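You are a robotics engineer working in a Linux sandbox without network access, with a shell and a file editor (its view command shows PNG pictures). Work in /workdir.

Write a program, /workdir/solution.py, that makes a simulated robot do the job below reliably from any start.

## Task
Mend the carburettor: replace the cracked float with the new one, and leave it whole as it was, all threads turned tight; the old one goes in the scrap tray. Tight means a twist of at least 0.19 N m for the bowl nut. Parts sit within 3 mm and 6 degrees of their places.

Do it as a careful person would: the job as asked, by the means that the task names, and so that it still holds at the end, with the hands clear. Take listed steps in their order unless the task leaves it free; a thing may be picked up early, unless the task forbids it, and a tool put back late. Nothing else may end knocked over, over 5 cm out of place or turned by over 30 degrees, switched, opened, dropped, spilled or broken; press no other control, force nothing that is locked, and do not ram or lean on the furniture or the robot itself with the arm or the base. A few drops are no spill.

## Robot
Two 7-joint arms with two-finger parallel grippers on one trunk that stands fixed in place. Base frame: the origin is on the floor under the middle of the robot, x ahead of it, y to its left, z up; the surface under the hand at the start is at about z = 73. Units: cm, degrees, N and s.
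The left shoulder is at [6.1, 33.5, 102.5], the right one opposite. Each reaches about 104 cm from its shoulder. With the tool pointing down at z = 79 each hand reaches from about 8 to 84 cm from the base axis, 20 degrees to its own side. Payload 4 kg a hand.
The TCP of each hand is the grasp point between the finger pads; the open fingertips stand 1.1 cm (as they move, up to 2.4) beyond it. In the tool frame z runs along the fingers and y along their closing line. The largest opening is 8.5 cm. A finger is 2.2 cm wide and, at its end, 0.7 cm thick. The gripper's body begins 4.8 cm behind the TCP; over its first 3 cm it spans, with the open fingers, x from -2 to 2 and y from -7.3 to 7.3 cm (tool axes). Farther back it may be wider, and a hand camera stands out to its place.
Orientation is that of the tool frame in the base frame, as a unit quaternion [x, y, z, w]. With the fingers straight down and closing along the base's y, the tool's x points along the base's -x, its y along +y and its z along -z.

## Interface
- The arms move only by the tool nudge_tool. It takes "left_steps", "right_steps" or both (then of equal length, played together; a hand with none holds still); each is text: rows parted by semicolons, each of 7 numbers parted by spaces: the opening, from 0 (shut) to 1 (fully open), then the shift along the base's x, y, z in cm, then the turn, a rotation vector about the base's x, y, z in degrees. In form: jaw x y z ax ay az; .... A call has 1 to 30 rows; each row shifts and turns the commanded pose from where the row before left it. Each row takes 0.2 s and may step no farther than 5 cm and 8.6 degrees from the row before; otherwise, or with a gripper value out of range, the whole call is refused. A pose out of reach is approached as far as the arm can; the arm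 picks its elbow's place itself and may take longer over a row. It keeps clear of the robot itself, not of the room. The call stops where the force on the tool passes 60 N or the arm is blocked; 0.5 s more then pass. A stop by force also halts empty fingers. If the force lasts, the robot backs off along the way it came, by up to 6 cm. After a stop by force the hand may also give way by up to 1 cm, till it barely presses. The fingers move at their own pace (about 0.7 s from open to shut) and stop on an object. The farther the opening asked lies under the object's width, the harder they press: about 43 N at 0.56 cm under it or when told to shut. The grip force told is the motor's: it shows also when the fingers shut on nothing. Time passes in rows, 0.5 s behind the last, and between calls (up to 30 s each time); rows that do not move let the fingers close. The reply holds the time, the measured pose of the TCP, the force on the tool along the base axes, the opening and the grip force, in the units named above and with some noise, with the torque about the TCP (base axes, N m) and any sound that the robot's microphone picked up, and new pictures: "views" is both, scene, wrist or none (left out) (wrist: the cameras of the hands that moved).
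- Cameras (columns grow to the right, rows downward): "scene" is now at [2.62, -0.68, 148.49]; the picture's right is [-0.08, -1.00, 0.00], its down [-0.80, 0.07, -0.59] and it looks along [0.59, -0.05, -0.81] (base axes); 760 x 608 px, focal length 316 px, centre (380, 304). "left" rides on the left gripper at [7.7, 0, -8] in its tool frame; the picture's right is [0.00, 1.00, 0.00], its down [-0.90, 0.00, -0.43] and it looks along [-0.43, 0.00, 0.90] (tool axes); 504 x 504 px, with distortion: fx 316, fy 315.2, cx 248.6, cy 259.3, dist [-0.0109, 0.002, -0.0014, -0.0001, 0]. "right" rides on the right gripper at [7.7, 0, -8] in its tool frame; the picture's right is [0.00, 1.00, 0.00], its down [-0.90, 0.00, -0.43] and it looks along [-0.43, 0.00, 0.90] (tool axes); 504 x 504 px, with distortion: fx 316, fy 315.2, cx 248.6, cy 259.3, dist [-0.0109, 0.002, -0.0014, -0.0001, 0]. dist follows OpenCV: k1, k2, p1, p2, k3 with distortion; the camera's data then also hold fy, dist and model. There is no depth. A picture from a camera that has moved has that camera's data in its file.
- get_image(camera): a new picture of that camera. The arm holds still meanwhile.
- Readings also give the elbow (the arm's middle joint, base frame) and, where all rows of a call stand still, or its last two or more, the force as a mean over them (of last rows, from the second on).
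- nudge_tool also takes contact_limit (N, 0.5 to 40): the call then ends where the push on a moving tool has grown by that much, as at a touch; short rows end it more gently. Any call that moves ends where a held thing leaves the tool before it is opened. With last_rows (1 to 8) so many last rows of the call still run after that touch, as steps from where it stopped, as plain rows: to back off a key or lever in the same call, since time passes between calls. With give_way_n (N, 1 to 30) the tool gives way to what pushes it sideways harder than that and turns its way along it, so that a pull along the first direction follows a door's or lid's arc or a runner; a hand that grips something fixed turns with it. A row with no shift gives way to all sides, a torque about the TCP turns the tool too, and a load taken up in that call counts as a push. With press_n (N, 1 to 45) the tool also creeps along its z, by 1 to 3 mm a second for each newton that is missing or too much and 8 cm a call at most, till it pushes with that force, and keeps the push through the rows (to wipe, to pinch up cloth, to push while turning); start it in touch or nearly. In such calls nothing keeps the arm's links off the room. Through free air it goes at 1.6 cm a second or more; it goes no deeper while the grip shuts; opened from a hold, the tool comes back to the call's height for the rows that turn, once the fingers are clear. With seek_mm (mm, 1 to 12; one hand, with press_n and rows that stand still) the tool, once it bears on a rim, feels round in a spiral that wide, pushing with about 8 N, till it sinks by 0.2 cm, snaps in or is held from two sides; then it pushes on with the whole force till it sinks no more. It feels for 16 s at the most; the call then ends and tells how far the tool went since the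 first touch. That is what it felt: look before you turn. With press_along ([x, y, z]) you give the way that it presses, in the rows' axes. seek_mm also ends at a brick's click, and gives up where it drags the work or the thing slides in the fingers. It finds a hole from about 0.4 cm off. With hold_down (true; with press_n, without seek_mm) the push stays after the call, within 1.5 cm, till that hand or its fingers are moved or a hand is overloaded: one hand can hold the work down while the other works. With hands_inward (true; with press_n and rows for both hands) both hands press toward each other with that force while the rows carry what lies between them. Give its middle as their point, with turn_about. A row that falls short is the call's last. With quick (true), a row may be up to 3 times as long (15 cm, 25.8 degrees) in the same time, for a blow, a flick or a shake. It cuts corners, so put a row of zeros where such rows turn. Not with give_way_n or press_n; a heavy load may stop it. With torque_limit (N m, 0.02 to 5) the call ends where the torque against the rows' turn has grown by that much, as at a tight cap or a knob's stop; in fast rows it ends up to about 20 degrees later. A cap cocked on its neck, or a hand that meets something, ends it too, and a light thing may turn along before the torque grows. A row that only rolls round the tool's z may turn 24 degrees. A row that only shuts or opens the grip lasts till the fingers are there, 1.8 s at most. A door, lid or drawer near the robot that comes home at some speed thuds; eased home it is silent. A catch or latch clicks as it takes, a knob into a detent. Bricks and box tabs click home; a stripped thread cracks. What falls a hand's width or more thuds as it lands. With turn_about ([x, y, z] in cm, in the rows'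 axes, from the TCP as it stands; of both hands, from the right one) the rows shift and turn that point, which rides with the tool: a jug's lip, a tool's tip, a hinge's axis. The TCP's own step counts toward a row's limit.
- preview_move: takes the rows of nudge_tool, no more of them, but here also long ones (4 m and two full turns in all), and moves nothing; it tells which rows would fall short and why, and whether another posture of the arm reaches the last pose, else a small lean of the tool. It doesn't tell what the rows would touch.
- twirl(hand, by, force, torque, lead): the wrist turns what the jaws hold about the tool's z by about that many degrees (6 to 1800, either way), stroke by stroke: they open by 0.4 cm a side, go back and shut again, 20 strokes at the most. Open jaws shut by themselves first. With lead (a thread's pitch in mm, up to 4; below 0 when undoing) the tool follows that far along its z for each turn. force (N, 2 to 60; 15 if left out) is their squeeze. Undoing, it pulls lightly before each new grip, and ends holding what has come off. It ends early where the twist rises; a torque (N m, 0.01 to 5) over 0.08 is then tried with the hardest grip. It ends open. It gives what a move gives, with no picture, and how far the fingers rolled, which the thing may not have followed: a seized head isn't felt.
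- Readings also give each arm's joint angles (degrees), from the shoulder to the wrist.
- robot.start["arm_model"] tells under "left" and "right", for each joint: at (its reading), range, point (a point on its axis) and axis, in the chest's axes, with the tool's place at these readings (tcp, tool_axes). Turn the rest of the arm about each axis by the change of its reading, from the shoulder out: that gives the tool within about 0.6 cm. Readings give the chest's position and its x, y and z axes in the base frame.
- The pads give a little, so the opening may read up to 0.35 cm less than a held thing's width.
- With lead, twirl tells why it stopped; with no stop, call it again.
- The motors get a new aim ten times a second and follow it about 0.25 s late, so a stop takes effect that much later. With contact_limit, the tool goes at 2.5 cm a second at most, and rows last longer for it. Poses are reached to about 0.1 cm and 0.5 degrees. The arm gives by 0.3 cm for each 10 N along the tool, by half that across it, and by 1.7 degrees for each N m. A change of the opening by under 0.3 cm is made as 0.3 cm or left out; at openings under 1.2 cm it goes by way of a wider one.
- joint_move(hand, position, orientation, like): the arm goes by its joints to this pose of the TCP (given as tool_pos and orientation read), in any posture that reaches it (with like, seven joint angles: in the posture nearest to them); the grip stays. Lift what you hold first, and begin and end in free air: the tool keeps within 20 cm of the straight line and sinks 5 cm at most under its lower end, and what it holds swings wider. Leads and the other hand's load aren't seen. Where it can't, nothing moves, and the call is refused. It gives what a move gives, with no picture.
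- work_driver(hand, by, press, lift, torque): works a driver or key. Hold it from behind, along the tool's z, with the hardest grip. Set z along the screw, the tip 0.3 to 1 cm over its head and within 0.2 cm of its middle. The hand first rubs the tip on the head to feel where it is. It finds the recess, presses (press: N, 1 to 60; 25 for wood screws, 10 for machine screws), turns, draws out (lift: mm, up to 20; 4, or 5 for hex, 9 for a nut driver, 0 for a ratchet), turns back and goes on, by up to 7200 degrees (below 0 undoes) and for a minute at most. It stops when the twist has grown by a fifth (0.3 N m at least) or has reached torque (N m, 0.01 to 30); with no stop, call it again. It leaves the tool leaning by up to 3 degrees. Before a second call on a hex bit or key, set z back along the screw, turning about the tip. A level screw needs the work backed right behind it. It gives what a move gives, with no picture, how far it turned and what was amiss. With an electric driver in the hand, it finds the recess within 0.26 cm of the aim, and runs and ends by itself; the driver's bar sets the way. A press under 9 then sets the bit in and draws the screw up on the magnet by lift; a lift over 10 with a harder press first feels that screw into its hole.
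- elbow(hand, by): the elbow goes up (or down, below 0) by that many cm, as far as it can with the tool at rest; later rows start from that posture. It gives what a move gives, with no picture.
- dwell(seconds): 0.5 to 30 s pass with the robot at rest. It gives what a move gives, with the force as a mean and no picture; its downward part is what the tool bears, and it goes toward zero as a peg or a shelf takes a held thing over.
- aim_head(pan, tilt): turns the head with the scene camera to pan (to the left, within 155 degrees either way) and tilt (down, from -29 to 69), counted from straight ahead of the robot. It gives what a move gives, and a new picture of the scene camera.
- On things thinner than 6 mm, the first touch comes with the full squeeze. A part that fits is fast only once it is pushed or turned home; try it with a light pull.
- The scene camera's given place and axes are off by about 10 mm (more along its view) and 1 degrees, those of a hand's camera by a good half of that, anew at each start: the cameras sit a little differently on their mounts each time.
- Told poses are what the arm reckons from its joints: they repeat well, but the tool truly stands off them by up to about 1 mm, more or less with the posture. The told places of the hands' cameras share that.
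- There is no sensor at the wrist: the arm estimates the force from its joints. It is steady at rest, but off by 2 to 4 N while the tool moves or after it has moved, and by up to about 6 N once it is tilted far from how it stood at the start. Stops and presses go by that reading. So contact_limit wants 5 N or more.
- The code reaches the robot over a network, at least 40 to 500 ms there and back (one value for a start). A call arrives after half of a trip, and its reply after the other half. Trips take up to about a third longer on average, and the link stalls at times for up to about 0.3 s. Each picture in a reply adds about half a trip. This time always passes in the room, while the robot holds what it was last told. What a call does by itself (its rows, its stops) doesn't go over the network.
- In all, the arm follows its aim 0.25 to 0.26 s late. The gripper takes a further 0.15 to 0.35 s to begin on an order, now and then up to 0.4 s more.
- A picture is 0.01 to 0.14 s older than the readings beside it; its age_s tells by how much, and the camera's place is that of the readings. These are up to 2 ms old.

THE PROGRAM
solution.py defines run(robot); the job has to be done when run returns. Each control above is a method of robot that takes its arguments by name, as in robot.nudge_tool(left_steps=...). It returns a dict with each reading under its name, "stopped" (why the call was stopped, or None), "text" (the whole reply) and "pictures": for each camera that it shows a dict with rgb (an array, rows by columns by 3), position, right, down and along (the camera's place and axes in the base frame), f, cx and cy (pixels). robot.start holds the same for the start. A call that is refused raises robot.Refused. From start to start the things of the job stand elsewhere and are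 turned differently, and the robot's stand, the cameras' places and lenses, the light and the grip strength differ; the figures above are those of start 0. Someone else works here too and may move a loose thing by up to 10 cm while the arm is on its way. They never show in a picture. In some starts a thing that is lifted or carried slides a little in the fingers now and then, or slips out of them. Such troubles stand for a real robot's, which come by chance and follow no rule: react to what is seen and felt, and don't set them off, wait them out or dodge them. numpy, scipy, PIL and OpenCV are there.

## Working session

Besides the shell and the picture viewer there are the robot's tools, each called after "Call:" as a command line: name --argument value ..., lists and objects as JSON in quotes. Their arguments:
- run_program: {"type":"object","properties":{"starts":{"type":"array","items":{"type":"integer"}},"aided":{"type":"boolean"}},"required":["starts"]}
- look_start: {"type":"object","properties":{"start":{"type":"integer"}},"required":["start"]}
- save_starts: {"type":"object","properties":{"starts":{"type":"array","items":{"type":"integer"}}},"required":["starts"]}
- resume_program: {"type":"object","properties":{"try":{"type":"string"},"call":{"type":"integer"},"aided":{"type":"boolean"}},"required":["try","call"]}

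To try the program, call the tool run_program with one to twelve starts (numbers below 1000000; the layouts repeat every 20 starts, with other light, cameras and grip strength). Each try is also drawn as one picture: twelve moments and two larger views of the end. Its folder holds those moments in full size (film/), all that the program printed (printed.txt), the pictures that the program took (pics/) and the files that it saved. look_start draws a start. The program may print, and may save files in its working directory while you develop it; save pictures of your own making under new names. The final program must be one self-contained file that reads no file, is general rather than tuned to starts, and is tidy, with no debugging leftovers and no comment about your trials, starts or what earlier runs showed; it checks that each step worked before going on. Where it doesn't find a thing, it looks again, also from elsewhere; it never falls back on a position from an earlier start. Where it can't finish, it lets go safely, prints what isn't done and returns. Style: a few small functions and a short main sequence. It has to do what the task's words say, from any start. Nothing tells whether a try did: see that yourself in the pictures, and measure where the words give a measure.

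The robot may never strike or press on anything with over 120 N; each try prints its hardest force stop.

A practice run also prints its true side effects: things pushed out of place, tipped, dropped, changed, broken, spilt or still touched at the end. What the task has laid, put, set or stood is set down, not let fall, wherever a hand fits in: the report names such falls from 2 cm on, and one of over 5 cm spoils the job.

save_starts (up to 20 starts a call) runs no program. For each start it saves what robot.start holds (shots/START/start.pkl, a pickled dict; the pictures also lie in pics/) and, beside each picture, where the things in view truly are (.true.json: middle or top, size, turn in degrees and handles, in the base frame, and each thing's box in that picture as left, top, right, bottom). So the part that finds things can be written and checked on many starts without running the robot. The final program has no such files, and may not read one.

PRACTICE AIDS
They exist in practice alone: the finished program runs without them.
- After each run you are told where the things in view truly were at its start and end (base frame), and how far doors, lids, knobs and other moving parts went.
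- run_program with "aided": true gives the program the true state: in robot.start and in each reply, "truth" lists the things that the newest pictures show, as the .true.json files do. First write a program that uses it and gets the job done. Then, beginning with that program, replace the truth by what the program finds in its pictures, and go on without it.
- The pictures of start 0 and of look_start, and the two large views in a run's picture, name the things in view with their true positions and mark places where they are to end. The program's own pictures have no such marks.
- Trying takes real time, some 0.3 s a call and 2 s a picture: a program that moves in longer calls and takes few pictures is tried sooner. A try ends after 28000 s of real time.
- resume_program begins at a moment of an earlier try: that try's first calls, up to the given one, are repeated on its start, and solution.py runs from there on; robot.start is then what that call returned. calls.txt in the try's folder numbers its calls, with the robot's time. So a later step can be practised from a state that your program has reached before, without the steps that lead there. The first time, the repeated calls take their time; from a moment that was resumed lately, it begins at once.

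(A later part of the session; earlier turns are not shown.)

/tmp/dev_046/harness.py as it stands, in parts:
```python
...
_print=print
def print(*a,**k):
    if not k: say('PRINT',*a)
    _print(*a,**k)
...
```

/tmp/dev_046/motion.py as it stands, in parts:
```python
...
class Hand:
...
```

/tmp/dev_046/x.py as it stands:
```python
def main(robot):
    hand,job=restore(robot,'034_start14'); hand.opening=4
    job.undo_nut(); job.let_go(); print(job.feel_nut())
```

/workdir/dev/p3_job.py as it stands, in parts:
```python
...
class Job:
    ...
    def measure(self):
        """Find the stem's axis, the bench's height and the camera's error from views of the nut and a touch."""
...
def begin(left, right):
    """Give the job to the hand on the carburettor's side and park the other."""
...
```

```bash
cd /workdir; cat solution.py
```

```text
"""Replace the carburettor's cracked float. Lengths are in cm, angles in degrees.

On the upright stem sit, from below, the float, a push-fit baffle, the bowl and its knurled nut. All are round, and are
found by fitting their outlines to several views of the hand's camera. Each part is moved till it is seen in its place.
"""
from collections import namedtuple

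import cv2
import numpy as np
from scipy.optimize import least_squares
from scipy.spatial.transform import Rotation

# outline: (radius, height) about the middle; seat: height of the middle over the bench when set on the stem;
# tint: lowest and highest (log red/green, log blue/green), counted from the bench's colour.
Part = namedtuple("Part", "name outline hole seat tint")
RING = ((1.85, -1.05), (2.0, -0.85), (2.0, 0.85), (1.85, 1.05))
NUT = Part("bowl nut", ((0.9, -0.7), (1.37, -0.42), (1.37, 0.7)), 0.44, 11.2, ((0.1, -4), (0.95, -0.03)))
BOWL = Part("float bowl", ((2.7, -2.2), (2.7, 1.7), (2.38, 2.2)), 0.47, 7.7, ((0.1, -0.1), (0.45, 0.3)))
BAFFLE = Part("jet baffle", ((1.14, -0.5), (1.14, 0.5)), 0.48, 8.9, ((0.12, -0.4), (0.5, 0.2)))
OLD = Part("cracked float", RING, 0.58, 7.15, ((0.36, -0.7), (1.1, 0.15)))
NEW = Part("new float", RING, 0.58, 7.15, ((0.1, -4), (0.95, -0.2)))
BENCH_TINT = ((-0.13, -0.13), (0.11, 0.11))
TRAY_TINT = ((1.15, -0.7), (4, 0.9))

BENCH = 73.0        # roughly, till it has been felt
STEM_TOP = 11.15    # over the bench
BODY_TOP = 5.6
BODY_RADIUS = 3.2
CLEAR = 17          # height of the TCP at which the empty hand passes over everything
HOVER = 4.5         # from where the hand takes a last look to where it grips
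NUT_TIGHT = 10.6    # height of the nut's middle when it is run down
TORQUE = 0.28       # N m
FAINT, LIKELY, SURE = 0.25, 0.35, 0.55   # scores of a match
TRAY_FLOOR = 0.4
TRAY_RIM = 2.4
TRAY_AREA = 95
WIDEST = 8.5        # opening of the jaws
FINGER = 2.4        # from the TCP to the tips of shut fingers
WRIST = 31          # from the wrist to the TCP
REACH = 70.5        # from the shoulder to the wrist
CAMERA = np.array([7.7, 0.0, -8.0])
UP = np.array([0.0, 0.0, 1.0])
LEANS = np.arange(-55, 36, 5)
RANDOM = np.random.default_rng(0)

Place = namedtuple("Place", "centre axis score")
# offset: the part's middle in the tool frame; upright: the lean of the hand at which the part stands upright.
Grip = namedtuple("Grip", "yaw lean offset upright")


class Trouble(Exception):
    """The job cannot go on."""


class Retry(Exception):
    """This attempt at moving a part came to nothing."""


def unit(v):
    return v / (np.linalg.norm(v, axis=-1, keepdims=True) + 1e-9)


def apart(a, b):
    """Horizontal distance."""
    return np.linalg.norm((np.asarray(a)[..., :2] - np.asarray(b)[..., :2]), axis=-1)


def ring(radius, z=0.0, n=24):
    angle = np.arange(n) * 2 * np.pi / n
    return np.c_[radius * np.cos(angle), radius * np.sin(angle), np.full(n, z)]


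def radius(part):
    return max(r for r, _ in part.outline)


def standing(part, axis=UP):
    """Height of the part's middle over its lowest point."""
    up = np.clip(np.asarray(axis)[..., 2], -1, 1)
    return np.max([r * np.sqrt(1 - up ** 2) - h * up for r, h in part.outline], axis=0)


# ---------------------------------------------------------------- seeing

def log_colour(rgb):
    log = np.log(cv2.GaussianBlur(rgb.astype(np.float32), (0, 0), 0.7) + 6)
    red, green, blue = cv2.split(log)
    return cv2.merge([red - green, blue - green, 0.35 * log.mean(2)])


def sample(image, pixels):
    flat = pixels.reshape(len(pixels), -1, 2).astype(np.float32)
    return cv2.remap(image, flat, None, cv2.INTER_LINEAR).reshape(pixels.shape[:-1] + image.shape[2:])


class View:
    """A hand camera's picture. All views of one camera share mount, its error as a turn and a shift."""

    def __init__(self, picture, mount, bench_colour):
        self.mount = mount
        self.eye = np.array(picture["position"])
        self.axes = np.array([picture[key] for key in ("right", "down", "along")])
        self.focal = np.array([picture["f"], picture.get("fy", picture["f"])])
        self.middle = np.array([picture["cx"], picture["cy"]])
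        self.dist = np.array(picture.get("dist", np.zeros(5)), float)
        self.image = log_colour(picture["rgb"]) - bench_colour
        self.glare = picture["rgb"][..., :2].min(2) > 225

    def mask(self, tint):
        """Where the picture has that colour; glare may be brass."""
        within = ((self.image[..., :2] > tint[0]) & (self.image[..., :2] < tint[1])).all(2)
        return np.float32(np.maximum(within, 0.8 * self.glare * (tint is NUT.tint)))

    def project(self, points):
        turn = Rotation.from_rotvec(self.mount[:3]).as_matrix() @ self.axes
        x, y, z = np.moveaxis((points - self.eye) @ turn.T + self.mount[3:], -1, 0)
        x, y = x / np.maximum(z, 0.5), y / np.maximum(z, 0.5)
        k1, k2, p1, p2, k3 = self.dist
        r = np.minimum(x * x + y * y, 3)
        gain = 1 + r * (k1 + r * (k2 + r * k3))
        bent = [x * gain + 2 * p1 * x * y + p2 * (r + 2 * x * x), y * gain + p1 * (r + 2 * y * y) + 2 * p2 * x * y]
        return np.stack(bent, -1) * self.focal + self.middle


def placed(points, centres, axes):
    """Points given in a part's own axes, for each of its poses."""
    side = unit(np.cross(axes, [0.62, 0.35, 0.7]))
    return centres[:, None] + points @ np.stack([side, np.cross(axes, side), axes], 1)


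def silhouettes(view, part, centres, axes, n=40):
    """For each pose, n evenly spaced pixels round the part's silhouette."""
    shell = view.project(placed(np.vstack([ring(r, h, 30) for r, h in part.outline]), centres, axes))
    farthest = (shell @ ring(1, n=30)[np.arange(31) % 30, :2].T).argmax(1)
    corners = np.take_along_axis(shell, farthest[..., None], 1)
    way = np.cumsum(np.linalg.norm(np.diff(corners, axis=1, prepend=corners[:, :1]), axis=2) + 1e-4, 1)
    row = 2 * np.arange(len(centres))[:, None]
    way, steps = (row + way / way[:, -1:]).ravel(), row + (np.arange(n) + 0.5) / n
    return np.stack([np.interp(steps, way, corners[..., k].ravel()) for k in (0, 1)], -1)


def rim(view, mask, loop, gap, inward):
    """How well closed loops of pixels follow an edge of the picture that has the part's colour on one side."""
    along = unit(np.roll(loop, -1, 1) - np.roll(loop, 1, 1))
    outward = along @ [[0, -1], [1, 0]]
    outward *= np.sign((outward * (loop - loop.mean(1, keepdims=True))).sum((1, 2)))[:, None, None]

    def change(step):
        return np.linalg.norm(sample(view.image, loop + step) - sample(view.image, loop - step), axis=2)

    edge = np.maximum(change(gap * outward) - 0.5 * change(gap * along), 0) ** 1.5
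    return (sample(mask, loop - inward * (gap + 1) * outward) * edge / (edge + 0.02)).mean(1)


def agreement(view, mask, part, centres, axes, slack):
    """From 0 to 1, how well the view shows the part in each pose, give or take slack."""
    sight = view.eye - centres
    gap = np.maximum(1.2, slack * view.focal[0] / np.linalg.norm(sight, axis=1))[:, None, None]
    outline = silhouettes(view, part, centres, axes)
    middle = outline.mean(1, keepdims=True)
    filled = sample(mask, middle + 0.7 * (outline - middle)).mean(1)
    facing = (unit(sight) * axes).sum(1)
    end = axes if part is BOWL else axes * np.sign(facing)[:, None]
    hole = placed(ring(part.hole, part.outline[-1][1], 12), centres, end)
    share = 0.25 * np.clip(3 * np.abs(facing) - 0.6, 0, 1)
    edges = (1 - share) * rim(view, mask, outline, gap, 1) + share * rim(view, mask, view.project(hole), gap, -1)
    return edges * (0.5 + 0.5 * filled)


def scorer(views, part):
    masks = [view.mask(part.tint) for view in views]
    return lambda *poses: np.mean([agreement(view, mask, part, *poses) for view, mask in zip(views, masks)], 0)


def match(score, part, centres, axes, slack, free=(1, 1, 1, 1)):
    """The pose that scores best, climbing from many guesses; free tells which of x, y, z and tilt may change."""
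    scores = score(centres, axes, slack)
    for slack, keep in zip(np.geomspace(slack, 0.03, 10), (96, 48, 32, 16, 12, 8, 6, 4, 2, 2)):
        best = np.argsort(-scores)[:keep]
        noise = slack * RANDOM.normal(size=(len(best), 1200 // keep, 6)) * RANDOM.random((1, 1200 // keep, 1))
        noise[:, 0] = 0
        centres = (centres[best, None] + 1.5 * noise[..., :3] * free[:3]).reshape(-1, 3)
        axes = unit(axes[best, None] + 2 * noise[..., 3:] * free[3] / radius(part)).reshape(-1, 3)
        scores = score(centres, axes, slack)
        best = scores.reshape(len(best), -1).argmax(1) + np.arange(len(best)) * noise.shape[1]
        centres, axes, scores = centres[best], axes[best], scores[best]
    best = scores.argmax()
    return Place(centres[best], axes[best], scores[best])


def tinted(views, tint, points):
    """For each view and point, how much of the colour the view shows there."""
    return np.array([sample(view.mask(tint), view.project(points)) for view in views])


def scattered(centre, spread, n):
    return centre + RANDOM.uniform(-1, 1, (n, 3)) * spread


def likeliest(views, part, centres, axes, n=3000):
    """Those of the poses where the views show most of the part's colour."""
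    body = np.vstack([ring(0.75 * radius(part), h, 4) for _, h in (part.outline[0], part.outline[-1])])
    share = tinted(views, part.tint, placed(body, centres, axes)).mean((0, 2))
    best = np.argsort(-share - 0.2 * RANDOM.random(len(share)))[:n]
    return centres[best], axes[best]


def spot_nut(views, spot):
    """The nut on top of the bowl, near the spot."""
    nut, bowl = scorer(views, NUT), scorer(views, BOWL)

    def score(centres, axes, slack):
        return 1.2 * np.sqrt(nut(centres, axes, slack) * bowl(centres - (NUT_TIGHT - BOWL.seat) * UP, axes, slack))

    centres = scattered(spot + NUT_TIGHT * UP, (16, 16, 2), 30000)
    return match(score, NUT, *likeliest(views, NUT, centres, np.tile(UP, (len(centres), 1))), 0.5, (1, 1, 1, 0))


def spot_part(views, spot, part, base, whole, n=30000):
    """The part near the spot, lying any way up on the bench or caught on the carburettor.
    What looked like it in the views of the whole carburettor, with the part still on the stem, is something else."""
    now, before = scorer(views, part), scorer(whole, part)

    def score(centres, axes, slack):
        decoy = 0 if part is NEW else np.maximum(before(centres, axes, slack) - 0.2, 0)
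        in_body = (apart(centres, base) < BODY_RADIUS) & (centres[:, 2] < base[2] + BODY_TOP)
        return now(centres, axes, slack) - decoy * (apart(centres, base) > 1.5) - in_body

    tilted = unit(RANDOM.normal(size=(n, 3)))
    kinds = np.stack([np.tile(UP, (n, 1)), np.tile(-UP, (n, 1)), unit(tilted * [1, 1, 0]), tilted])
    axes = kinds[RANDOM.choice(4, n, p=(0.4, 0.1, 0.25, 0.25)), np.arange(n)]
    centres = scattered(spot, 13, n)
    centres[:, 2] = base[2] + standing(part, axes) + RANDOM.uniform(0, 0.6, n)
    if apart(spot, base) < 8:
        centres[:n // 5] = scattered(base + 7.5 * UP, (4, 4, 6), n // 5)
        centres[:n // 50] = scattered(base + (part.seat + 1) * UP, (0.3, 0.3, 1.5), n // 50)
    return match(score, part, *likeliest(views, part, centres, axes), 0.4)


def shows_underside(views, centre):
    """Whether the level float has the chamfer round its hole, a deeper yellow than its flat face, on top."""
    rings = centre + np.array([ring(r, RING[-1][1]) for r in (0.72, 1.05)])
    chamfer, face = np.mean([sample(view.image, view.project(rings))[..., 1] for view in views], (0, 2))
    return chamfer < face - 0.13


def spot_tray(views, spot):
    """The middle of the tray's floor; the score is 1 where all views show the whole tray."""
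    cells = spot + np.dstack([*np.mgrid[-25:25:0.25, -25:25:0.25], np.full((200, 200), TRAY_RIM)])
    seen = 0
    for view in views:
        hull = np.zeros(view.image.shape[:2], np.uint8)
        blobs = cv2.findContours(np.uint8(view.mask(TRAY_TINT)), cv2.RETR_EXTERNAL, cv2.CHAIN_APPROX_SIMPLE)[0]
        if blobs:
            cv2.fillConvexPoly(hull, cv2.convexHull(max(blobs, key=cv2.contourArea)), 1)
        seen = seen + sample(hull, view.project(cells))
    inside = cells[seen == seen.max()]
    score = min(len(inside) / 16 / TRAY_AREA, 1) * seen.max() / len(views)
    return Place(inside.mean(0) - (TRAY_RIM - TRAY_FLOOR) * UP, UP, score ** 2)


# ---------------------------------------------------------------- moving

def attitude(yaw, lean):
    """Fingers down, leaning toward the yaw; the camera is on the side away from it."""
    return Rotation.from_euler("ZY", np.stack([yaw, 180 - np.asarray(lean)], -1), degrees=True)


class Hand:
    """One arm. A pose is x, y, z of the TCP, yaw and lean."""

    def __init__(self, robot, side):
        self.robot, self.side = robot, side
        self.sign = 1 if side == "left" else -1
        self.shoulder = np.array([6.1, 33.5 * self.sign, 102.5])
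        self.opening, self.held_width = WIDEST, 0
        self.mount, self.bench_colour = np.zeros(6), None
        self.read(robot.start)

    def read(self, reply):
        self.stopped = reply["stopped"] or ""
        self.tcp = np.array(reply[self.side + "_tool_pos"])
        self.turn = Rotation.from_quat(reply[self.side + "_orientation"])
        self.width = reply[self.side + "_gripper_width"]
        x, y, z = self.turn.as_matrix().T
        yaw, self.lean = np.degrees([np.arctan2(-y[0], y[1]), np.arctan2(-x[2], -z[2])])
        self.twist = 172 - reply[self.side + "_joint angles"][-1]
        self.yaw = yaw + 360 * round((self.yaw_for(self.tcp, self.twist) - yaw) / 360)
        if self.held_width and (self.width < self.held_width - 0.6 or "left the tool" in self.stopped):
            self.held_width = 0
            raise Retry("it slipped out of the fingers")

    def play(self, rows, **options):
        """Rows of shift and turn, at the present opening."""
        text = "; ".join(" ".join(f"{v:.4f}" for v in (self.opening / WIDEST, *row)) for row in rows)
        self.read(self.robot.nudge_tool(**{self.side + "_steps": text}, **options))

    def yaw_for(self, point, twist):
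        """The wrist's range is a twist of about 20 to 300 from the arm's own direction."""
        return np.degrees(np.arctan2(point[1] - self.shoulder[1], point[0] - self.shoulder[0])) + self.sign * twist

    def move(self, point, yaw=None, lean=None, step=3.0, **options):
        """Go straight there; tell whether the hand arrived."""
        start = np.array([*self.tcp, self.yaw, self.lean])
        goal = np.array([*point, self.yaw if yaw is None else yaw, self.lean if lean is None else lean])
        n = int(max(np.linalg.norm((goal - start)[:3]) / step, np.hypot(*(goal - start)[3:]) / 7.5)) + 1
        path = np.linspace(start, goal, n + 1)
        turns = Rotation.concatenate([self.turn, attitude(path[1:, 3], path[1:, 4])])
        rows = np.c_[np.diff(path[:, :3], axis=0), (turns[1:] * turns[:-1].inv()).as_rotvec(degrees=True)]
        for first in range(0, n, 30):
< truncated lines 311-483 >
... where its stem meets the bench. The views face one way, so that they share the camera's error."""
    def look(spot):
        return [view for y in (-6, 6) for view in hand.look(spot + (0, y, 0), spot[2] + 30, (180,))]

    ahead = np.array([58.0, 0.0, BENCH])
    return search("carburettor", round_about(ahead, ahead), look, spot_nut)[0].centre - NUT_TIGHT * UP


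def calibrate(views, mount, nut, spread):
    """Correct the camera's mount and the nut's x and y till all views agree; tell whether they do."""
    free = (1, 1, spread > 1, 0)
    guesses = scattered(nut, (spread, spread, 0), 900), np.tile(UP, (900, 1))
    places = [match(scorer([view], NUT), NUT, *guesses, spread / 5, free) for view in views]
    pixels = [view.project(place.centre) for view, place in zip(views, places)]

    def errors(x):
        mount[:], nut[:2] = x[:6], x[6:]
        misses = [(view.project(nut) - p) * place.score for view, p, place in zip(views, pixels, places)]
        return np.r_[np.ravel(misses), x[:3] / 0.02, x[3:6] / 0.8]

    misses = errors(least_squares(errors, np.r_[mount, nut[:2]], loss="soft_l1").x)
    return np.median(np.abs(misses)) < 1.5 and np.median([place.score for place in places]) > SURE


class Job:
    """One hand's work on the carburettor whose stem meets the bench at base."""

    def __init__(self, hand, base):
        self.hand, self.base = hand, base
        self.seen = {}          # where each thing was last
        self.facing = dict.fromkeys((NUT, BOWL, BAFFLE, OLD, NEW), UP)
        self.whole = []         # views of the carburettor before it is opened
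        self.nut_top = None     # height of the tight nut's top
        self.daring = 0         # grows with each failed attempt, so that the next one differs

    def over(self, height):
        return self.base + height * UP

    def to_stem(self, height, opening, twist=180):
        """Fingers down on the stem's axis with the TCP at that height over the bench."""
        hand = self.hand
        hand.jaws(opening)
        if apart(hand.tcp, self.base) > 1:
            hand.travel(self.base, hand.yaw_for(self.base, twist), 0, self.base[2] + CLEAR)
        if not any(hand.move(self.over(height), hand.yaw_for(self.base, twist), 0, step=1.5) for _ in range(3)):
            raise Trouble("the hand cannot get at the stem")

    def feel_nut(self):
        """The height of the nut's top."""
        self.to_stem(CLEAR, 0)
        self.hand.lower(self.base[2] + STEM_TOP - 0.5, step=0.1)
        if not self.hand.stopped:
            raise Trouble("the nut was not felt")
        top = self.hand.tcp[2] - FINGER
        self.hand.move(self.hand.tcp + 2 * UP)
        return top

    def look(self, spot):
        return self.hand.look(spot, self.base[2] + CLEAR)

    def measure(self):
        """Find the stem's axis, the bench's height and the camera's error from views of the nut and a touch."""
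        hand, nut = self.hand, self.over(NUT_TIGHT)
        high = hand.look(self.base - (6, 0, 0), self.base[2] + 26)
        self.whole = hand.look(self.base, self.base[2] + CLEAR, (30, 120, 210, 300))
        views = high + self.whole
        calibrate(views, hand.mount, nut, 2.5)
        self.base[:2] = nut[:2]
        self.nut_top = self.feel_nut()
        nut[2] = self.nut_top - standing(NUT)
        if not (calibrate(views, hand.mount, nut, 1.5) and calibrate(views, hand.mount, nut, 0.3)):
            raise Trouble("the nut's place could not be measured")
        self.base = nut - NUT_TIGHT * UP
        self.seen = {thing: self.base for thing in (NUT, BOWL, BAFFLE, OLD, NEW, "tray")}

    def find(self, part):
        """The part's place, made exact where it is level on the bench or on its seat, and the views of it.
        Where its two faces look alike, it is taken to face as it was left."""
        place, views = search(part.name, round_about(self.base, self.seen[part]), self.look,
                              lambda views, spot: spot_part(views, spot, part, self.base, self.whole))
        centre, axis, score = place
        self.seen[part] = centre
        telling = part is BOWL or (part is NUT and abs(axis[2]) < 0.7)
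        if not telling and axis @ self.facing[part] < 0:
            axis = -axis
        on_stem = apart(centre, self.base) < 0.5
        level = self.base[2] + (part.seat if on_stem else standing(part))
        if abs(axis[2]) > 0.94 and abs(level - centre[2]) < 0.35:
            axis, centre = np.sign(axis[2]) * UP, np.array([*centre[:2], level])
            if part is NEW and not on_stem:
                axis = -UP if shows_underside(views, centre) else UP
        return Place(centre, UP if axis[2] > 0.99 else axis, score), views

    def find_tray(self):
        place, views = search("scrap tray", round_about(self.base, self.seen["tray"]), self.look, spot_tray)
        self.seen["tray"] = place.centre
        return place.centre, views

    def find_room(self):
        """A clear spot of the bench in front of the carburettor."""
        for middle in ((-16, 0, 0), (-16, 12, 0), (-16, -12, 0)):
            views = self.look(self.base + middle)
            spots = scattered(self.base + middle, (8, 12, 0), 1500)
            patch = np.vstack([ring(r) for r in (0.7, 2, 3.2, 4.4, 5.6)])
            clear = tinted(views, BENCH_TINT, spots[:, None] + patch).max(0).min(1) > 0.5
            spots = spots[clear & (apart(spots, self.base) > 13)]
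            if len(spots):
                return spots[np.argmin(apart(spots, self.base - (8, 0, 0)))], views
        raise Trouble("there is no clear spot on the bench")

    def take(self, part, place, grip):
        """Look once more from close by, then grip the part."""
        hand, turn, centre = self.hand, attitude(grip.yaw, grip.lean), place.centre
        hover = centre - turn.apply(grip.offset + HOVER * UP)
        hand.jaws(2 * radius(part) + 1.6)
        hand.travel(hover, grip.yaw, grip.lean, self.base[2] + CLEAR)
        if not hand.move(hover, grip.yaw, grip.lean, step=2):
            raise Retry("the hand did not get over it")
        guesses = scattered(centre, (0.8, 0.8, 0), 300), np.tile(place.axis, (300, 1))
        close = match(scorer([hand.view()], part), part, *guesses, 0.2, (1, 1, 0, 0))
        if close.score > SURE and (abs(place.axis[2]) == 1 or apart(close.centre, centre) > 0.8):
            centre = close.centre
        elif close.score < FAINT and not self.daring:
            raise Retry("it is no longer there")
        point = centre - turn.apply(grip.offset)
        hand.move(point - (HOVER - 1) * turn.apply(UP), grip.yaw, grip.lean)
        hand.move(point, grip.yaw, grip.lean, step=0.3, contact_limit=8)
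        if np.linalg.norm(hand.tcp - point) > 0.5:
            raise Retry("something is in the fingers' way")
        hand.jaws(0)
        if abs(hand.width - 2 * radius(part)) > 0.45:
            raise Retry("the fingers did not close on it")
        hand.held_width = hand.width
        hand.move(hand.tcp - 1.5 * turn.apply(UP) * (apart(centre, self.base) > 2) + 0.5 * UP, step=0.7)

    def put(self, part, grip, goal, views):
        """Carry the held part over the goal for its middle and lower it; tell whether it got down."""
        hand, on_stem = self.hand, apart(goal, self.base) < 1
        point, yaw, lean = plan_release(hand, self.base, views, part, grip, goal, 0 if on_stem else 25)
        hanging = np.linalg.norm(grip.offset) + np.hypot(radius(part), standing(part))
        if abs(grip.upright) < 1 and abs(grip.lean) < 1:
            hanging = max(grip.offset[2] + standing(part), FINGER)
        height = self.base[2] + STEM_TOP + 0.7 + hanging
        if not hand.travel(point, yaw, lean, height) and not hand.travel(point, yaw, lean, height):
            return False
        if not on_stem:
            hand.move(point + 5 * UP)
        hand.lower(point[2] - 0.6, step=0.15 if on_stem else 0.25)
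        if on_stem and hand.tcp[2] > point[2] + 0.3:
            hand.play(np.zeros((2, 6)), press_n=8, seek_mm=4, press_along=[0, 0, -1])
        return hand.tcp[2] < point[2] + (0.55 if on_stem else 1.4)

    def let_go(self):
        """Open a little and rise clear."""
        hand = self.hand
        hand.jaws(max(hand.width, 2) + 1)
        hand.move([*hand.tcp[:2], max(hand.tcp[2], self.base[2] + CLEAR - 1)])

    def shift(self, part, place, views, target):
        """One attempt to move the part to the target; from an awkward place it only goes to a clear spot,
        turned toward upright."""
        hand = self.hand
        grip = plan_grip(hand, self.base, views, part, place, self.daring)
        handy = place.axis[2] == 1 and abs(grip.lean) <= 25 and not 0.5 < apart(place.centre, self.base) < 8
        if handy and target == "stem":
            goal = self.over(part.seat)
        else:
            floor, views = self.find_tray() if handy and target == "tray" else self.find_room()
            goal = floor + standing(part) * UP
        try:
            self.take(part, place, grip)
            down = self.put(part, grip, goal, views)
            if not down and not self.put(part, grip, place.centre, views):
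                hand.lower(self.base[2])
        except Retry as reason:
            print(f"{part.name}: {reason}")
            down = False
        self.seen[part] = hand.tcp + hand.turn.apply(grip.offset)
        self.facing[part] = (hand.turn * attitude(grip.yaw, grip.lean).inv()).apply(place.axis)
        self.daring = 0 if down else self.daring + 2
        self.let_go()

    def is_at(self, part, place, target):
        """Whether the part sits upright on its seat, or lies aside or in the tray."""
        off_stem, lowest = apart(place.centre, self.base), place.centre[2] - standing(part, place.axis)
        if target == "stem":
            return place.axis[2] == 1 and off_stem < 0.4 and place.centre[2] < self.base[2] + part.seat + 0.45
        lying = off_stem > 6 and lowest < self.base[2] + 1.1
        return lying and (off_stem > 10 if target == "aside" else apart(place.centre, self.find_tray()[0]) < 4)

    def bring(self, part, target):
        """Move the part "aside", onto the "stem" or into the "tray", till it is seen to be there."""
        for _ in range(14):
            place, views = self.find(part)
            if self.is_at(part, place, target):
                return
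            self.shift(part, place, views, target)
        raise Trouble(f"the {part.name} could not be brought to its place")

    def holds(self, part, height, pull):
        """Whether the part on the stem, gripped with the TCP at that height, withstands a light pull."""
        hand, opening = self.hand, 2 * radius(part) + 1.3
        self.to_stem(height, opening)
        hand.jaws(0)
        fast = hand.width > radius(part) and hand.is_fast(pull)
        hand.jaws(opening)
        return fast

    def undo_nut(self):
        """Turn the nut till it follows a light pull twice running. A stubborn one gets a deeper, stronger grip."""
        hand, loose = self.hand, 0
        for stroke in range(48):
            deeper = 0.3 if stroke >= 12 and stroke % 3 == 0 else 0
            self.to_stem(NUT_TIGHT + 1.9 - deeper, 4, 165 - 125 * hand.sign)
            hand.jaws(0)
            hand.roll(250)
            loose = 0 if hand.is_fast(0.35) else loose + 1
            hand.jaws(4)
            if loose == 2:
                return
            hand.roll(-250)
        raise Trouble("the nut does not come undone")

    def press_baffle(self):
        """Push the baffle home with the fingertips on both sides of the stem; tell whether it holds."""
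        hand, top = self.hand, BAFFLE.seat + standing(BAFFLE) + FINGER
        for extra in (0, 0.3):
            self.to_stem(top + 2.5, 1.4)
            hand.lower(self.base[2] + top - 0.5)
            hand.play(np.zeros((10, 6)), press_n=45)
            hand.play([[0, 0, -extra / 3, 0, 0, 0]] * 3)
            hand.play([[0, 0, 1, 0, 0, 0]] * 5)
            self.to_stem(top + 2.5, 1.4)
            if self.holds(BAFFLE, BAFFLE.seat + 2, 0.2):
                return True
        return False

    def tighten_nut(self):
        """Run the nut down till the torque is reached twice running, then turn on till the hardest grip slides.
        Tell whether it is tight and as low as it was; if not, leave it loose."""
        hand, reached = self.hand, 0
        for _ in range(8):
            self.to_stem(NUT_TIGHT + 2.2, 4, 165)
            hand.read(hand.robot.twirl(hand=hand.side, by=1080, force=30, lead=1, torque=TORQUE))
            reached = reached + 1 if "torque asked for" in hand.stopped else 0
            if reached == 2:
                self.to_stem(NUT_TIGHT + 1.9, 4, 165)
                hand.jaws(0)
                hand.play([[0, 0, 0, 0, 0, -2]] * 25)
                self.let_go()
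                if self.feel_nut() < self.nut_top + 0.15:
                    return True
                break
            if not reached and not self.holds(NUT, NUT_TIGHT + 1.9, 0.35):
                return False
        self.undo_nut()
        return False

    def fit(self, part, fasten):
        """Put the part on the stem and fasten it; if it takes no hold, turn it over and try again."""
        for _ in range(4):
            self.bring(part, "stem")
            if fasten():
                return
            print(f"{part.name}: it takes no hold this way up")
            self.facing[part] = -UP
        raise Trouble(f"the {part.name} could not be fastened")


STEPS = {
    "measure the carburettor": Job.measure,
    "find the new float": lambda job: job.find(NEW),
    "find the scrap tray": Job.find_tray,
    "undo the nut": Job.undo_nut,
    "take off the nut": lambda job: job.bring(NUT, "aside"),
    "take off the bowl": lambda job: job.bring(BOWL, "aside"),
    "take off the baffle": lambda job: job.bring(BAFFLE, "aside"),
    "put the cracked float in the tray": lambda job: job.bring(OLD, "tray"),
    "put on the new float": lambda job: job.bring(NEW, "stem"),
    "press on the baffle": lambda job: job.fit(BAFFLE, job.press_baffle),
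    "put on the bowl": lambda job: job.bring(BOWL, "stem"),
    "tighten the nut": lambda job: job.fit(NUT, job.tighten_nut),
    "see that the cracked float is still in the tray": lambda job: job.bring(OLD, "tray"),
}


def begin(left, right):
    """Give the job to the hand on the carburettor's side and park the other."""
    right.park()
    base = find_carburettor(left)
    if base[1] >= -2:
        return Job(left, base)
    left.park()
    return Job(right, find_carburettor(right))


def run(robot):
    hands = Hand(robot, "left"), Hand(robot, "right")
    to_do = list(STEPS)
    try:
        job = begin(*hands)
        for name, step in STEPS.items():
            step(job)
            to_do.remove(name)
        print("The carburettor is mended.")
    except (Trouble, robot.Refused) as reason:
        print(f"Stopped, as {reason}. Not done: {', '.join(to_do)}.")
    for hand in hands:
        hand.withdraw()
```

```bash
cd /workdir; sed -n 300,490p solution.py
```

```text
        return np.degrees(np.arctan2(point[1] - self.shoulder[1], point[0] - self.shoulder[0])) + self.sign * twist

    def move(self, point, yaw=None, lean=None, step=3.0, **options):
        """Go straight there; tell whether the hand arrived."""
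        start = np.array([*self.tcp, self.yaw, self.lean])
        goal = np.array([*point, self.yaw if yaw is None else yaw, self.lean if lean is None else lean])
        n = int(max(np.linalg.norm((goal - start)[:3]) / step, np.hypot(*(goal - start)[3:]) / 7.5)) + 1
        path = np.linspace(start, goal, n + 1)
        turns = Rotation.concatenate([self.turn, attitude(path[1:, 3], path[1:, 4])])
        rows = np.c_[np.diff(path[:, :3], axis=0), (turns[1:] * turns[:-1].inv()).as_rotvec(degrees=True)]
        for first in range(0, n, 30):
            self.play(rows[first:first + 30], **options)
            if self.stopped:
                return False
        return np.linalg.norm(self.tcp - point) < 0.3 and (turns[-1] * self.turn.inv()).magnitude() < 0.04

    def travel(self, point, yaw, lean, height):
        """Up to the height and across to over the point; pointing down, if leaning would overreach on the way."""
        if self.tcp[2] < height - 0.5:
            self.move([*self.tcp[:2], height])
        goal = np.array([*point[:2], height])
        way = np.linspace([*self.tcp, self.yaw, self.lean], [*goal, yaw, lean], 20)
        strain = self.overreach(way[:, :3], attitude(way[:, 3], way[:, 4]))
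        if strain.max() > max(strain[0], strain[-1]) + 0.3:
            self.move(self.within_reach(self.tcp), lean=0)
            self.move(self.within_reach(goal), yaw)
        return self.move(goal, yaw, lean)

    def lower(self, z, step=0.15):
        """Down to z or to a touch."""
        self.move([*self.tcp[:2], z], step=step, contact_limit=6)

    def jaws(self, opening):
        if opening != self.opening:
            self.opening, self.held_width = min(opening, WIDEST), 0
            self.play(np.zeros((2, 6)))

    def roll(self, angle):
        n = int(abs(angle) / 18) + 1
        self.play([[0, 0, 0, 0, 0, angle / n]] * n)

    def is_fast(self, pull):
        """Whether the gripped thing stays put when the hand tries to rise that far."""
        before = self.tcp[2]
        self.play([[0, 0, pull, 0, 0, 0], [0] * 6, [0] * 6])
        risen = self.tcp[2] - before
        self.play([[0, 0, -pull, 0, 0, 0]])
        return risen < pull / 4

    def overreach(self, points, turns):
        """How far the wrist would be too far out, too near the body or too nearly straight."""
        fingers = turns.apply(UP)
        arm = points - WRIST * fingers - self.shoulder
        length, outward = np.linalg.norm(arm, axis=1), (unit(arm * [1, 1, 0]) * fingers).sum(1)
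        return np.maximum([length - REACH, 32 - length, 16 - arm[:, 0], 3 * (outward - 0.55)], 0).sum(0)

    def within_reach(self, point):
        """The nearest point at that height which the hand reaches pointing down."""
        most = np.sqrt(REACH ** 2 - (point[2] + WRIST - self.shoulder[2]) ** 2)
        return point - max(apart(point, self.shoulder) - most, 0) * unit((point - self.shoulder) * [1, 1, 0])

    def view(self):
        picture = self.robot.get_image(camera=self.side)["pictures"][self.side]
        if self.bench_colour is None:
            self.bench_colour = np.median(log_colour(picture["rgb"])[50:320, 100:400], (0, 1))
        return View(picture, self.mount, self.bench_colour)

    def look(self, spot, height, twists=(50, 170, 290)):
        """Views of the spot from several sides, with the TCP at that height."""
        self.jaws(WIDEST)
        views = []
        for twist in sorted(twists, reverse=self.twist > 180):
            yaw = self.yaw_for(spot, twist)
            point = self.within_reach(np.array([*spot[:2], height]) + attitude(yaw, 0).apply([2, 0, 0]))
            self.travel(point, yaw, 0, height)
            views.append(self.view())
        return views

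    def park(self):
        point = [32, 45 * self.sign, 108]
        self.move(point, self.yaw_for(point, 40), 0)

    def withdraw(self):
        """Set down whatever is held, and get clear."""
        if self.held_width:
            self.held_width = 0
            self.lower(BENCH)
        self.jaws(WIDEST)
        self.move([*self.tcp[:2], max(self.tcp[2], BENCH + CLEAR + 2)])
        self.park()


# ---------------------------------------------------------------- planning grips

def hand_points(opening):
    """Points on the fingers, the gripper's body and its camera, in the tool frame."""
    half = opening / 2
    finger = [(1.1, half + 0.5, 2), (1.1, half + 0.9, 0.3), (1.2, half + 1.8, -2)]
    quarter = finger + [(2, 6.5, -4.8), (2, 1.5, -4.8), (4, 3, -9)]
    body = [(i * x, j * y, z) for x, y, z in quarter for i in (-1, 1) for j in (-1, 1)]
    return np.vstack([body, CAMERA + ring(2.4, 1.5, 4), CAMERA + ring(2.4, -1.5, 4)])


def crowding(views, base, tcps, turns, opening):
    """For each pose of the hand, how much of it is in the bench, the carburettor or room not seen to be empty."""
    points = tcps[:, None] + hand_points(opening) @ turns.inv().as_matrix()
    height = points[..., 2] - base[2]
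    on_stem = (apart(tcps, base) < 3) & (tcps[:, 2] > base[2] + 7)
    top = np.where(on_stem, BODY_TOP, STEM_TOP + 0.5)[:, None]
    in_body = np.minimum(BODY_RADIUS + 0.2 - apart(points, base), top - height)
    inside = np.maximum(in_body, 0) + np.maximum(-height, 0)
    unseen = (1 - tinted(views, BENCH_TINT, points).max(0)) * (height < 12) * ~on_stem[:, None]
    return (10 * inside + unseen).sum(1)


def attitudes(hand, point, leans):
    """All yaws with these leans, and a small cost for the less handy ones."""
    twists, leans = (a.ravel() for a in np.meshgrid(np.arange(40, 281, 10), leans))
    return hand.yaw_for(point, twists), leans, np.abs(twists - 180) / 200


def grip_offset(part, axis, leans):
    """Where in the tool frame the part's middle should be, for the fingers to stay clear of what it rests on."""
    sin, cos = np.sin(np.radians(leans)), np.cos(np.radians(leans))
    overlap = np.minimum((standing(part, axis) - 0.12 - (1.1 - np.abs(sin)) * np.abs(sin)) / cos, 0.7)
    return np.c_[sin, 0 * sin, np.interp(2 * radius(part), (2.8, 4, 5.4), (2.37, 2.25, 2.02)) - overlap]


def plan_grip(hand, base, views, part, place, daring):
    """The best grip across the part's round side; daring lets other grips have a turn."""
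    yaws, leans, cost = attitudes(hand, place.centre, LEANS)
    turns, offsets = attitude(yaws, leans), grip_offset(part, place.axis, leans)
    tcps, axes = place.centre - turns.apply(offsets), turns.inv().apply(place.axis)
    uprights = np.degrees(np.arctan2(-axes[:, 0], -axes[:, 2]))
    cost += np.abs(leans) / 8 + np.abs(uprights - uprights.clip(LEANS[0], LEANS[-1])) / 4 + 80 * axes[:, 1] ** 2
    for back in (0, HOVER):
        cost += crowding(views, base, tcps - back * turns.apply(UP), turns, 2 * radius(part) + 1.6)
    cost += 20 * hand.overreach(np.c_[tcps[:, :2], np.full(len(tcps), base[2] + CLEAR)], turns)
    best = np.argmin(cost + daring * RANDOM.random(len(cost)))
    return Grip(yaws[best], leans[best], offsets[best], uprights[best])


def plan_release(hand, base, views, part, grip, centre, play):
    """The hand's pose with the part at the centre, as near upright as may be, give or take play."""
    leans = np.clip(grip.upright + np.arange(-play, play + 1, 5), LEANS[0], LEANS[-1])
    yaws, leans, cost = attitudes(hand, centre, leans)
    turns = attitude(yaws, leans)
    tcps = centre - turns.apply(grip.offset)
    cost += np.abs(leans - grip.upright) + crowding(views, base, tcps + UP * 0.5, turns, 2 * radius(part) + 1)
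    cost += 20 * hand.overreach(np.c_[tcps[:, :2], np.full(len(tcps), base[2] + CLEAR)], turns)
    best = np.argmin(cost)
    return tcps[best], yaws[best], leans[best]


# ---------------------------------------------------------------- the job

def search(name, spots, look, judge):
    """Look at the spots in turn till judge is sure; give its best place and the views of it."""
    best = (Place(None, None, 0), None)
    for spot in spots:
        for _ in range(2):
            views = look(spot)
            place = judge(views, spot)
            if place.score > best[0].score:
                best = place, views
            if place.score < FAINT or apart(place.centre, spot) < 5:
                break
            spot = np.array([*place.centre[:2], spot[2]])
        if best[0].score > SURE:
            break
    if best[0].score < LIKELY:
        raise Trouble(f"the {name} was not found")
    return best


def round_about(middle, first):
    """The first spot, then a grid of spots round the middle, the nearest ones first."""
    grid = [middle + (x, y, 0) for x in (-17, 0, 15) for y in (-16, 0, 16)]
    grid = sorted((spot for spot in grid if apart(spot, first) > 3), key=lambda spot: apart(spot, first))
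    return [np.array([*first[:2], middle[2]])] + grid


def find_carburettor(hand):
    """Roughly where its stem meets the bench. The views face one way, so that they share the camera's error."""
    def look(spot):
        return [view for y in (-6, 6) for view in hand.look(spot + (0, y, 0), spot[2] + 30, (180,))]

    ahead = np.array([58.0, 0.0, BENCH])
    return search("carburettor", round_about(ahead, ahead), look, spot_nut)[0].centre - NUT_TIGHT * UP
```

View /workdir/runs/051_start2505/film.png

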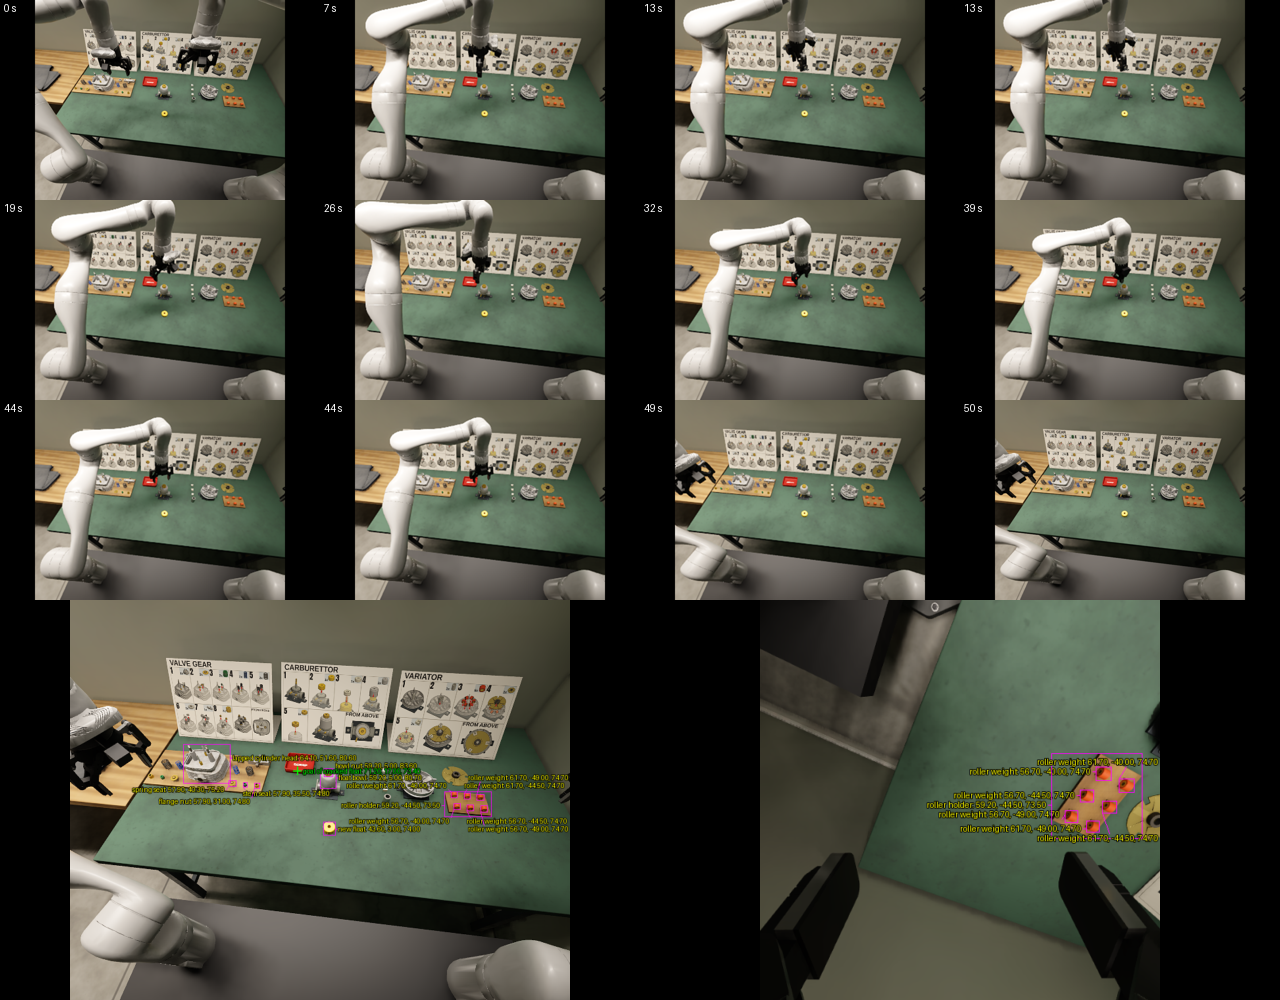

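```bash
cd /workdir; cat dev/harness.py; cat dev/build.sh; cat dev/x.py; for f in runs/051_start2505/pics/0*_left.json; do echo $f; python3 -c "
import json,sys
d=json.load(open('$f')); print({k:d[k] for k in d if k in ('position','along')})"; done
```

```text
# ---- dev logging only
import pickle, time
np.set_printoptions(precision=2, suppress=True, linewidth=200)
LOG=[]; OUT=open('dev.txt','w'); NOW=[0]; CALLS=open('calls.log','w')
def say(*a): print('%4.0f'%NOW[0],*a,file=OUT,flush=True)
_run=run
class Spy:
    def __init__(s,r): s.r=r; s.start=r.start; s.Refused=r.Refused; s.last=None; s.n=0
    def __getattr__(s,n):
        def f(**k):
            rep=getattr(s.r,n)(**k); NOW[0]=rep.get('t',NOW[0])
            s.n+=1; sd=k.get('hand') or k.get('camera') or ('left' if 'left_steps' in k else 'right')
            if n!='get_image':
                rows=np.array([[float(x) for x in r.split()] for r in k[sd+'_steps'].split(';')]) if sd+'_steps' in k else np.zeros((1,7))
                R=Rotation.from_quat(rep[sd+'_orientation']).as_matrix()
                _print(s.n,'%.0f'%NOW[0],n[:5],len(rows),'j%.2f'%(rows[0,0]*8.5),rows[:,1:].sum(0),{a:b for a,b in k.items() if 'steps' not in a},'->',np.array(rep[sd+'_tool_pos']),'yaw %.0f'%np.degrees(np.arctan2(-R[0,1],R[1,1])),'z',R[:2,2],'w',rep[sd+'_gripper_width'],'F',rep[sd+'_ft_force'],'T',rep[sd+'_ft_torque'],'q7',rep[sd+'_joint angles'][-1],(rep['stopped'] or '')[:200],file=CALLS,flush=True)
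            if n=='get_image': s.last=rep
            else: s.rep=rep
            if rep.get('stopped') and 'contact' not in str(k): say('   stop',n,rep['stopped'][:110])
            if 'sound' in rep.get('text','') : say('   sound',[l for l in rep['text'].split('\n') if 'sound' in l])
            return rep
        return f
_view=Hand.view
def view(h):
    v=_view(h); r=h.robot.last; v.id=len(LOG); v.truth={t['name']:t for t in r.get('truth',[]) if 'centre' in t}
    LOG.append(dict(kind='view',pic=r['pictures'][h.side],mount=h.mount.copy(),ref=h.bench_colour,truth=v.truth)); return v
Hand.view=view
def true(views,name):
    return next((v.truth[name] for v in views[::-1] if name in v.truth),None)
def report(kind,views,name,pl,**k):
    t=true(views,name); LOG.append(dict(kind=kind,ids=[v.id for v in views],name=name,place=tuple(pl),truth=t,mount=views[0].mount.copy(),**k))
    say(kind,len(LOG)-1,name,'%.2f'%pl.score,pl.centre,'tilt %.0f'%np.degrees(np.arccos(np.clip(pl.axis[2],-1,1))),*(('err',pl.centre-t['centre'],t['tilt']) if t else ('unseen',)))
_part,_tray,_nut,_match=spot_part,spot_tray,spot_nut,match
def spot_part(views,spot,part,base,whole,**k): pl=_part(views,spot,part,base,whole,**k); report('part',views,part.name,pl,spot=spot,base=base.copy(),whole=[v.id for v in whole]); return pl
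def spot_tray(views,spot): pl=_tray(views,spot); report('tray',views,'scrap tray',pl,spot=spot); return pl
def spot_nut(views,spot): pl=_nut(views,spot); report('nut',views,'bowl nut',pl,spot=spot); return pl
_scorer=scorer
def scorer(views,part): f=_scorer(views,part); f.views=views; return f
def match(f,part,c,a,*k):
    pl=_match(f,part,c,a,*k)
    if len(c)==300: report('hover',f.views,part.name,pl)
    return pl
def traced(cls,name,after):
    f=getattr(cls,name)
    def g(s,*a,**k):
        r=f(s,*a,**k); after(s,r,*a); return r
    setattr(cls,name,g)
traced(Job,'measure',lambda s,r:(say('measure',s.hand.side,s.base,np.degrees(s.hand.mount[:3]),s.hand.mount[3:]),LOG.append(dict(kind='measure',base=s.base.copy(),side=s.hand.side,mount=s.hand.mount.copy(),nut_top=s.nut_top,whole=[v.id for v in s.whole]))))
traced(Job,'put',lambda s,r,part,grip,goal,views:say('put',part.name,r,'miss',s.hand.tcp+s.hand.turn.apply(grip.offset)-goal,'lean %.0f'%s.hand.lean))
traced(Job,'feel_nut',lambda s,r:say('nut top %.2f'%r))
_fast=Hand.is_fast
def is_fast(h,pull):
    z=h.tcp[2]; p=h.play; seen=[]
    def play(*a,**k): p(*a,**k); seen.append(h.tcp[2]-z)
    h.play=play; r=_fast(h,pull); del h.play; say('   pull %.2f'%seen[0],h.width,h.tcp); return r
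Hand.is_fast=is_fast
_grip=plan_grip
def plan_grip(h,base,views,part,place,daring):
    g=_grip(h,base,views,part,place,daring); say('grip twist %.0f lean %.0f up %.0f'%(h.sign*(g.yaw-h.yaw_for(place.centre,0)),g.lean,g.upright),g.offset); return g
_print=print
def print(*a,**k):
    if not k: say('PRINT',*a)
    _print(*a,**k)
def run(robot):
    try: (main if 'main' in globals() else _run)(Spy(robot))
    finally: pickle.dump(LOG,open('log.pkl','wb'))

def restore(robot,folder,side=None):
    log=pickle.load(open(f'/workdir/runs/{folder}/log.pkl','rb')); k,m=next((k,e) for k,e in enumerate(log) if e['kind']=='measure')
    hand=Hand(robot,m.get('side',side)); hand.mount[:]=m['mount']; hand.bench_colour=log[k-1]['ref']; hand.opening=min(hand.width,WIDEST)
    job=Job(hand,m['base']); job.nut_top=m['base'][2]+11.3; job.whole=[]
    for i in range(k-4,k):
        v=View(log[i]['pic'],hand.mount,hand.bench_colour); v.id=len(LOG); LOG.append(log[i]); job.whole.append(v)
    LOG.append(dict(m,side=hand.side))
    job.seen={thing: job.base for thing in (NUT, BOWL, BAFFLE, OLD, NEW, "tray")}
    return hand,job
#!/bin/bash
cd /workdir; cat dev/p0_head.py dev/p1_vision.py dev/p2_hand.py dev/p3_job.py "$@" > solution.py; python3 -m py_compile solution.py; rm -rf __pycache__; wc -l solution.py


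def run(robot):
    r=robot.aim_head(pan=0,tilt=50); nut=next(t for t in r['truth'] if t['name']=='bowl nut'); c=np.array(nut['centre'])
    hand=Hand(robot,'left' if c[1]>-2 else 'right'); job=Job(hand,c-NUT_TIGHT*UP)
    def yaw():
        r=robot.get_image(camera=hand.side); return next(t['yaw'] for t in r['truth'] if t['name']=='bowl nut')
    job.to_stem(NUT_TIGHT+2.2,4,165); out=[yaw()]
    for torque in (0.2,0.25):
        job.to_stem(NUT_TIGHT+2.2,4,165); hand.read(robot.twirl(hand=hand.side,by=90,force=30,lead=1,torque=torque)); out+=[(torque,hand.stopped[:110],yaw())]
    print(out); job.let_go()
runs/051_start2505/pics/000_left.json
{'position': [39.4, 26.84, 112.24], 'along': [0.4307, -0.0, -0.9025]}
runs/051_start2505/pics/004_left.json
{'position': [53.18, -1.08, 111.41], 'along': [-0.0151, 0.4273, -0.904]}
runs/051_start2505/pics/006_left.json
{'position': [53.93, -0.93, 111.43], 'along': [-0.0334, 0.421, -0.9064]}
runs/051_start2505/pics/008_left.json
{'position': [54.23, -0.94, 111.44], 'along': [-0.0394, 0.4204, -0.9065]}
runs/051_start2505/pics/011_left.json
{'position': [61.11, 2.13, 111.3], 'along': [-0.2408, 0.3446, -0.9073]}
runs/051_start2505/pics/014_left.json
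{'position': [47.21, -0.06, 107.71], 'along': [0.2955, 0.3031, -0.906]}
runs/051_start2505/pics/016_left.json
{'position': [49.17, -1.39, 107.53], 'along': [0.2027, 0.3706, -0.9064]}
runs/051_start2505/pics/019_left.json
{'position': [54.75, 14.5, 106.39], 'along': [-0.0833, -0.4178, -0.9047]}
runs/051_start2505/pics/021_left.json
{'position': [58.74, 14.55, 97.44], 'along': [0.0076, -0.4328, -0.9014]}
runs/051_start2505/pics/023_left.json
{'position': [61.57, 14.12, 97.43], 'along': [-0.1237, -0.4183, -0.8998]}
runs/051_start2505/pics/025_left.json
{'position': [63.32, 13.18, 97.36], 'along': [-0.2286, -0.3775, -0.8973]}
runs/051_start2505/pics/029_left.json
{'position': [65.37, 11.32, 97.38], 'along': [-0.3519, -0.2677, -0.897]}
```

View /workdir/runs/051_start2505/film/07_39s.png

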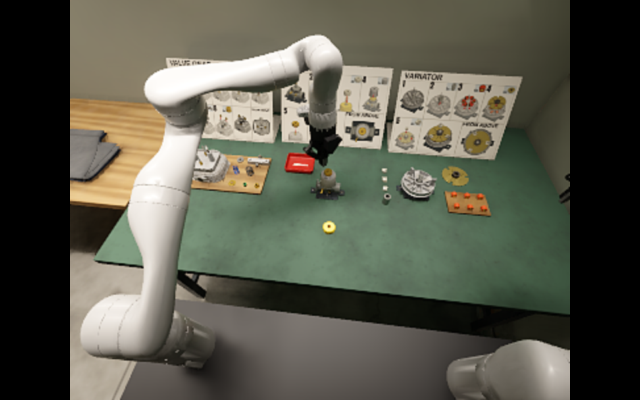

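```bash
cd /workdir; cp dev/x.py dev/x_retwist.py; cat > dev/x.py <<'EOF'


def main(robot):
    class Tell:
        def __init__(s,r): s.r=r; s.start=r.start; s.Refused=r.Refused
        def __getattr__(s,n):
            a=getattr(s.r,n)
            if not callable(a): return a
            def f(**k):
                rep=a(**k)
                if n!='get_image': _print(n,rep['left_joint angles'],rep['left_elbow'],rep['stopped'],file=CALLS,flush=True)
                return rep
            return f
    t=Tell(robot)
    _print(robot.start['left_joint angles'],robot.start['right_joint angles'],robot.start['left_tool_pos'],robot.start['left_orientation'],file=CALLS)
    _print(robot.start['arm_model'],file=CALLS)
    hands = Hand(t, "left"), Hand(t, "right")
    try:
        job=begin(*hands); job.measure()
    except Trouble as e: print(e)
EOF
dev/build.sh dev/harness.py dev/x.py
```

```text
889 solution.py
```

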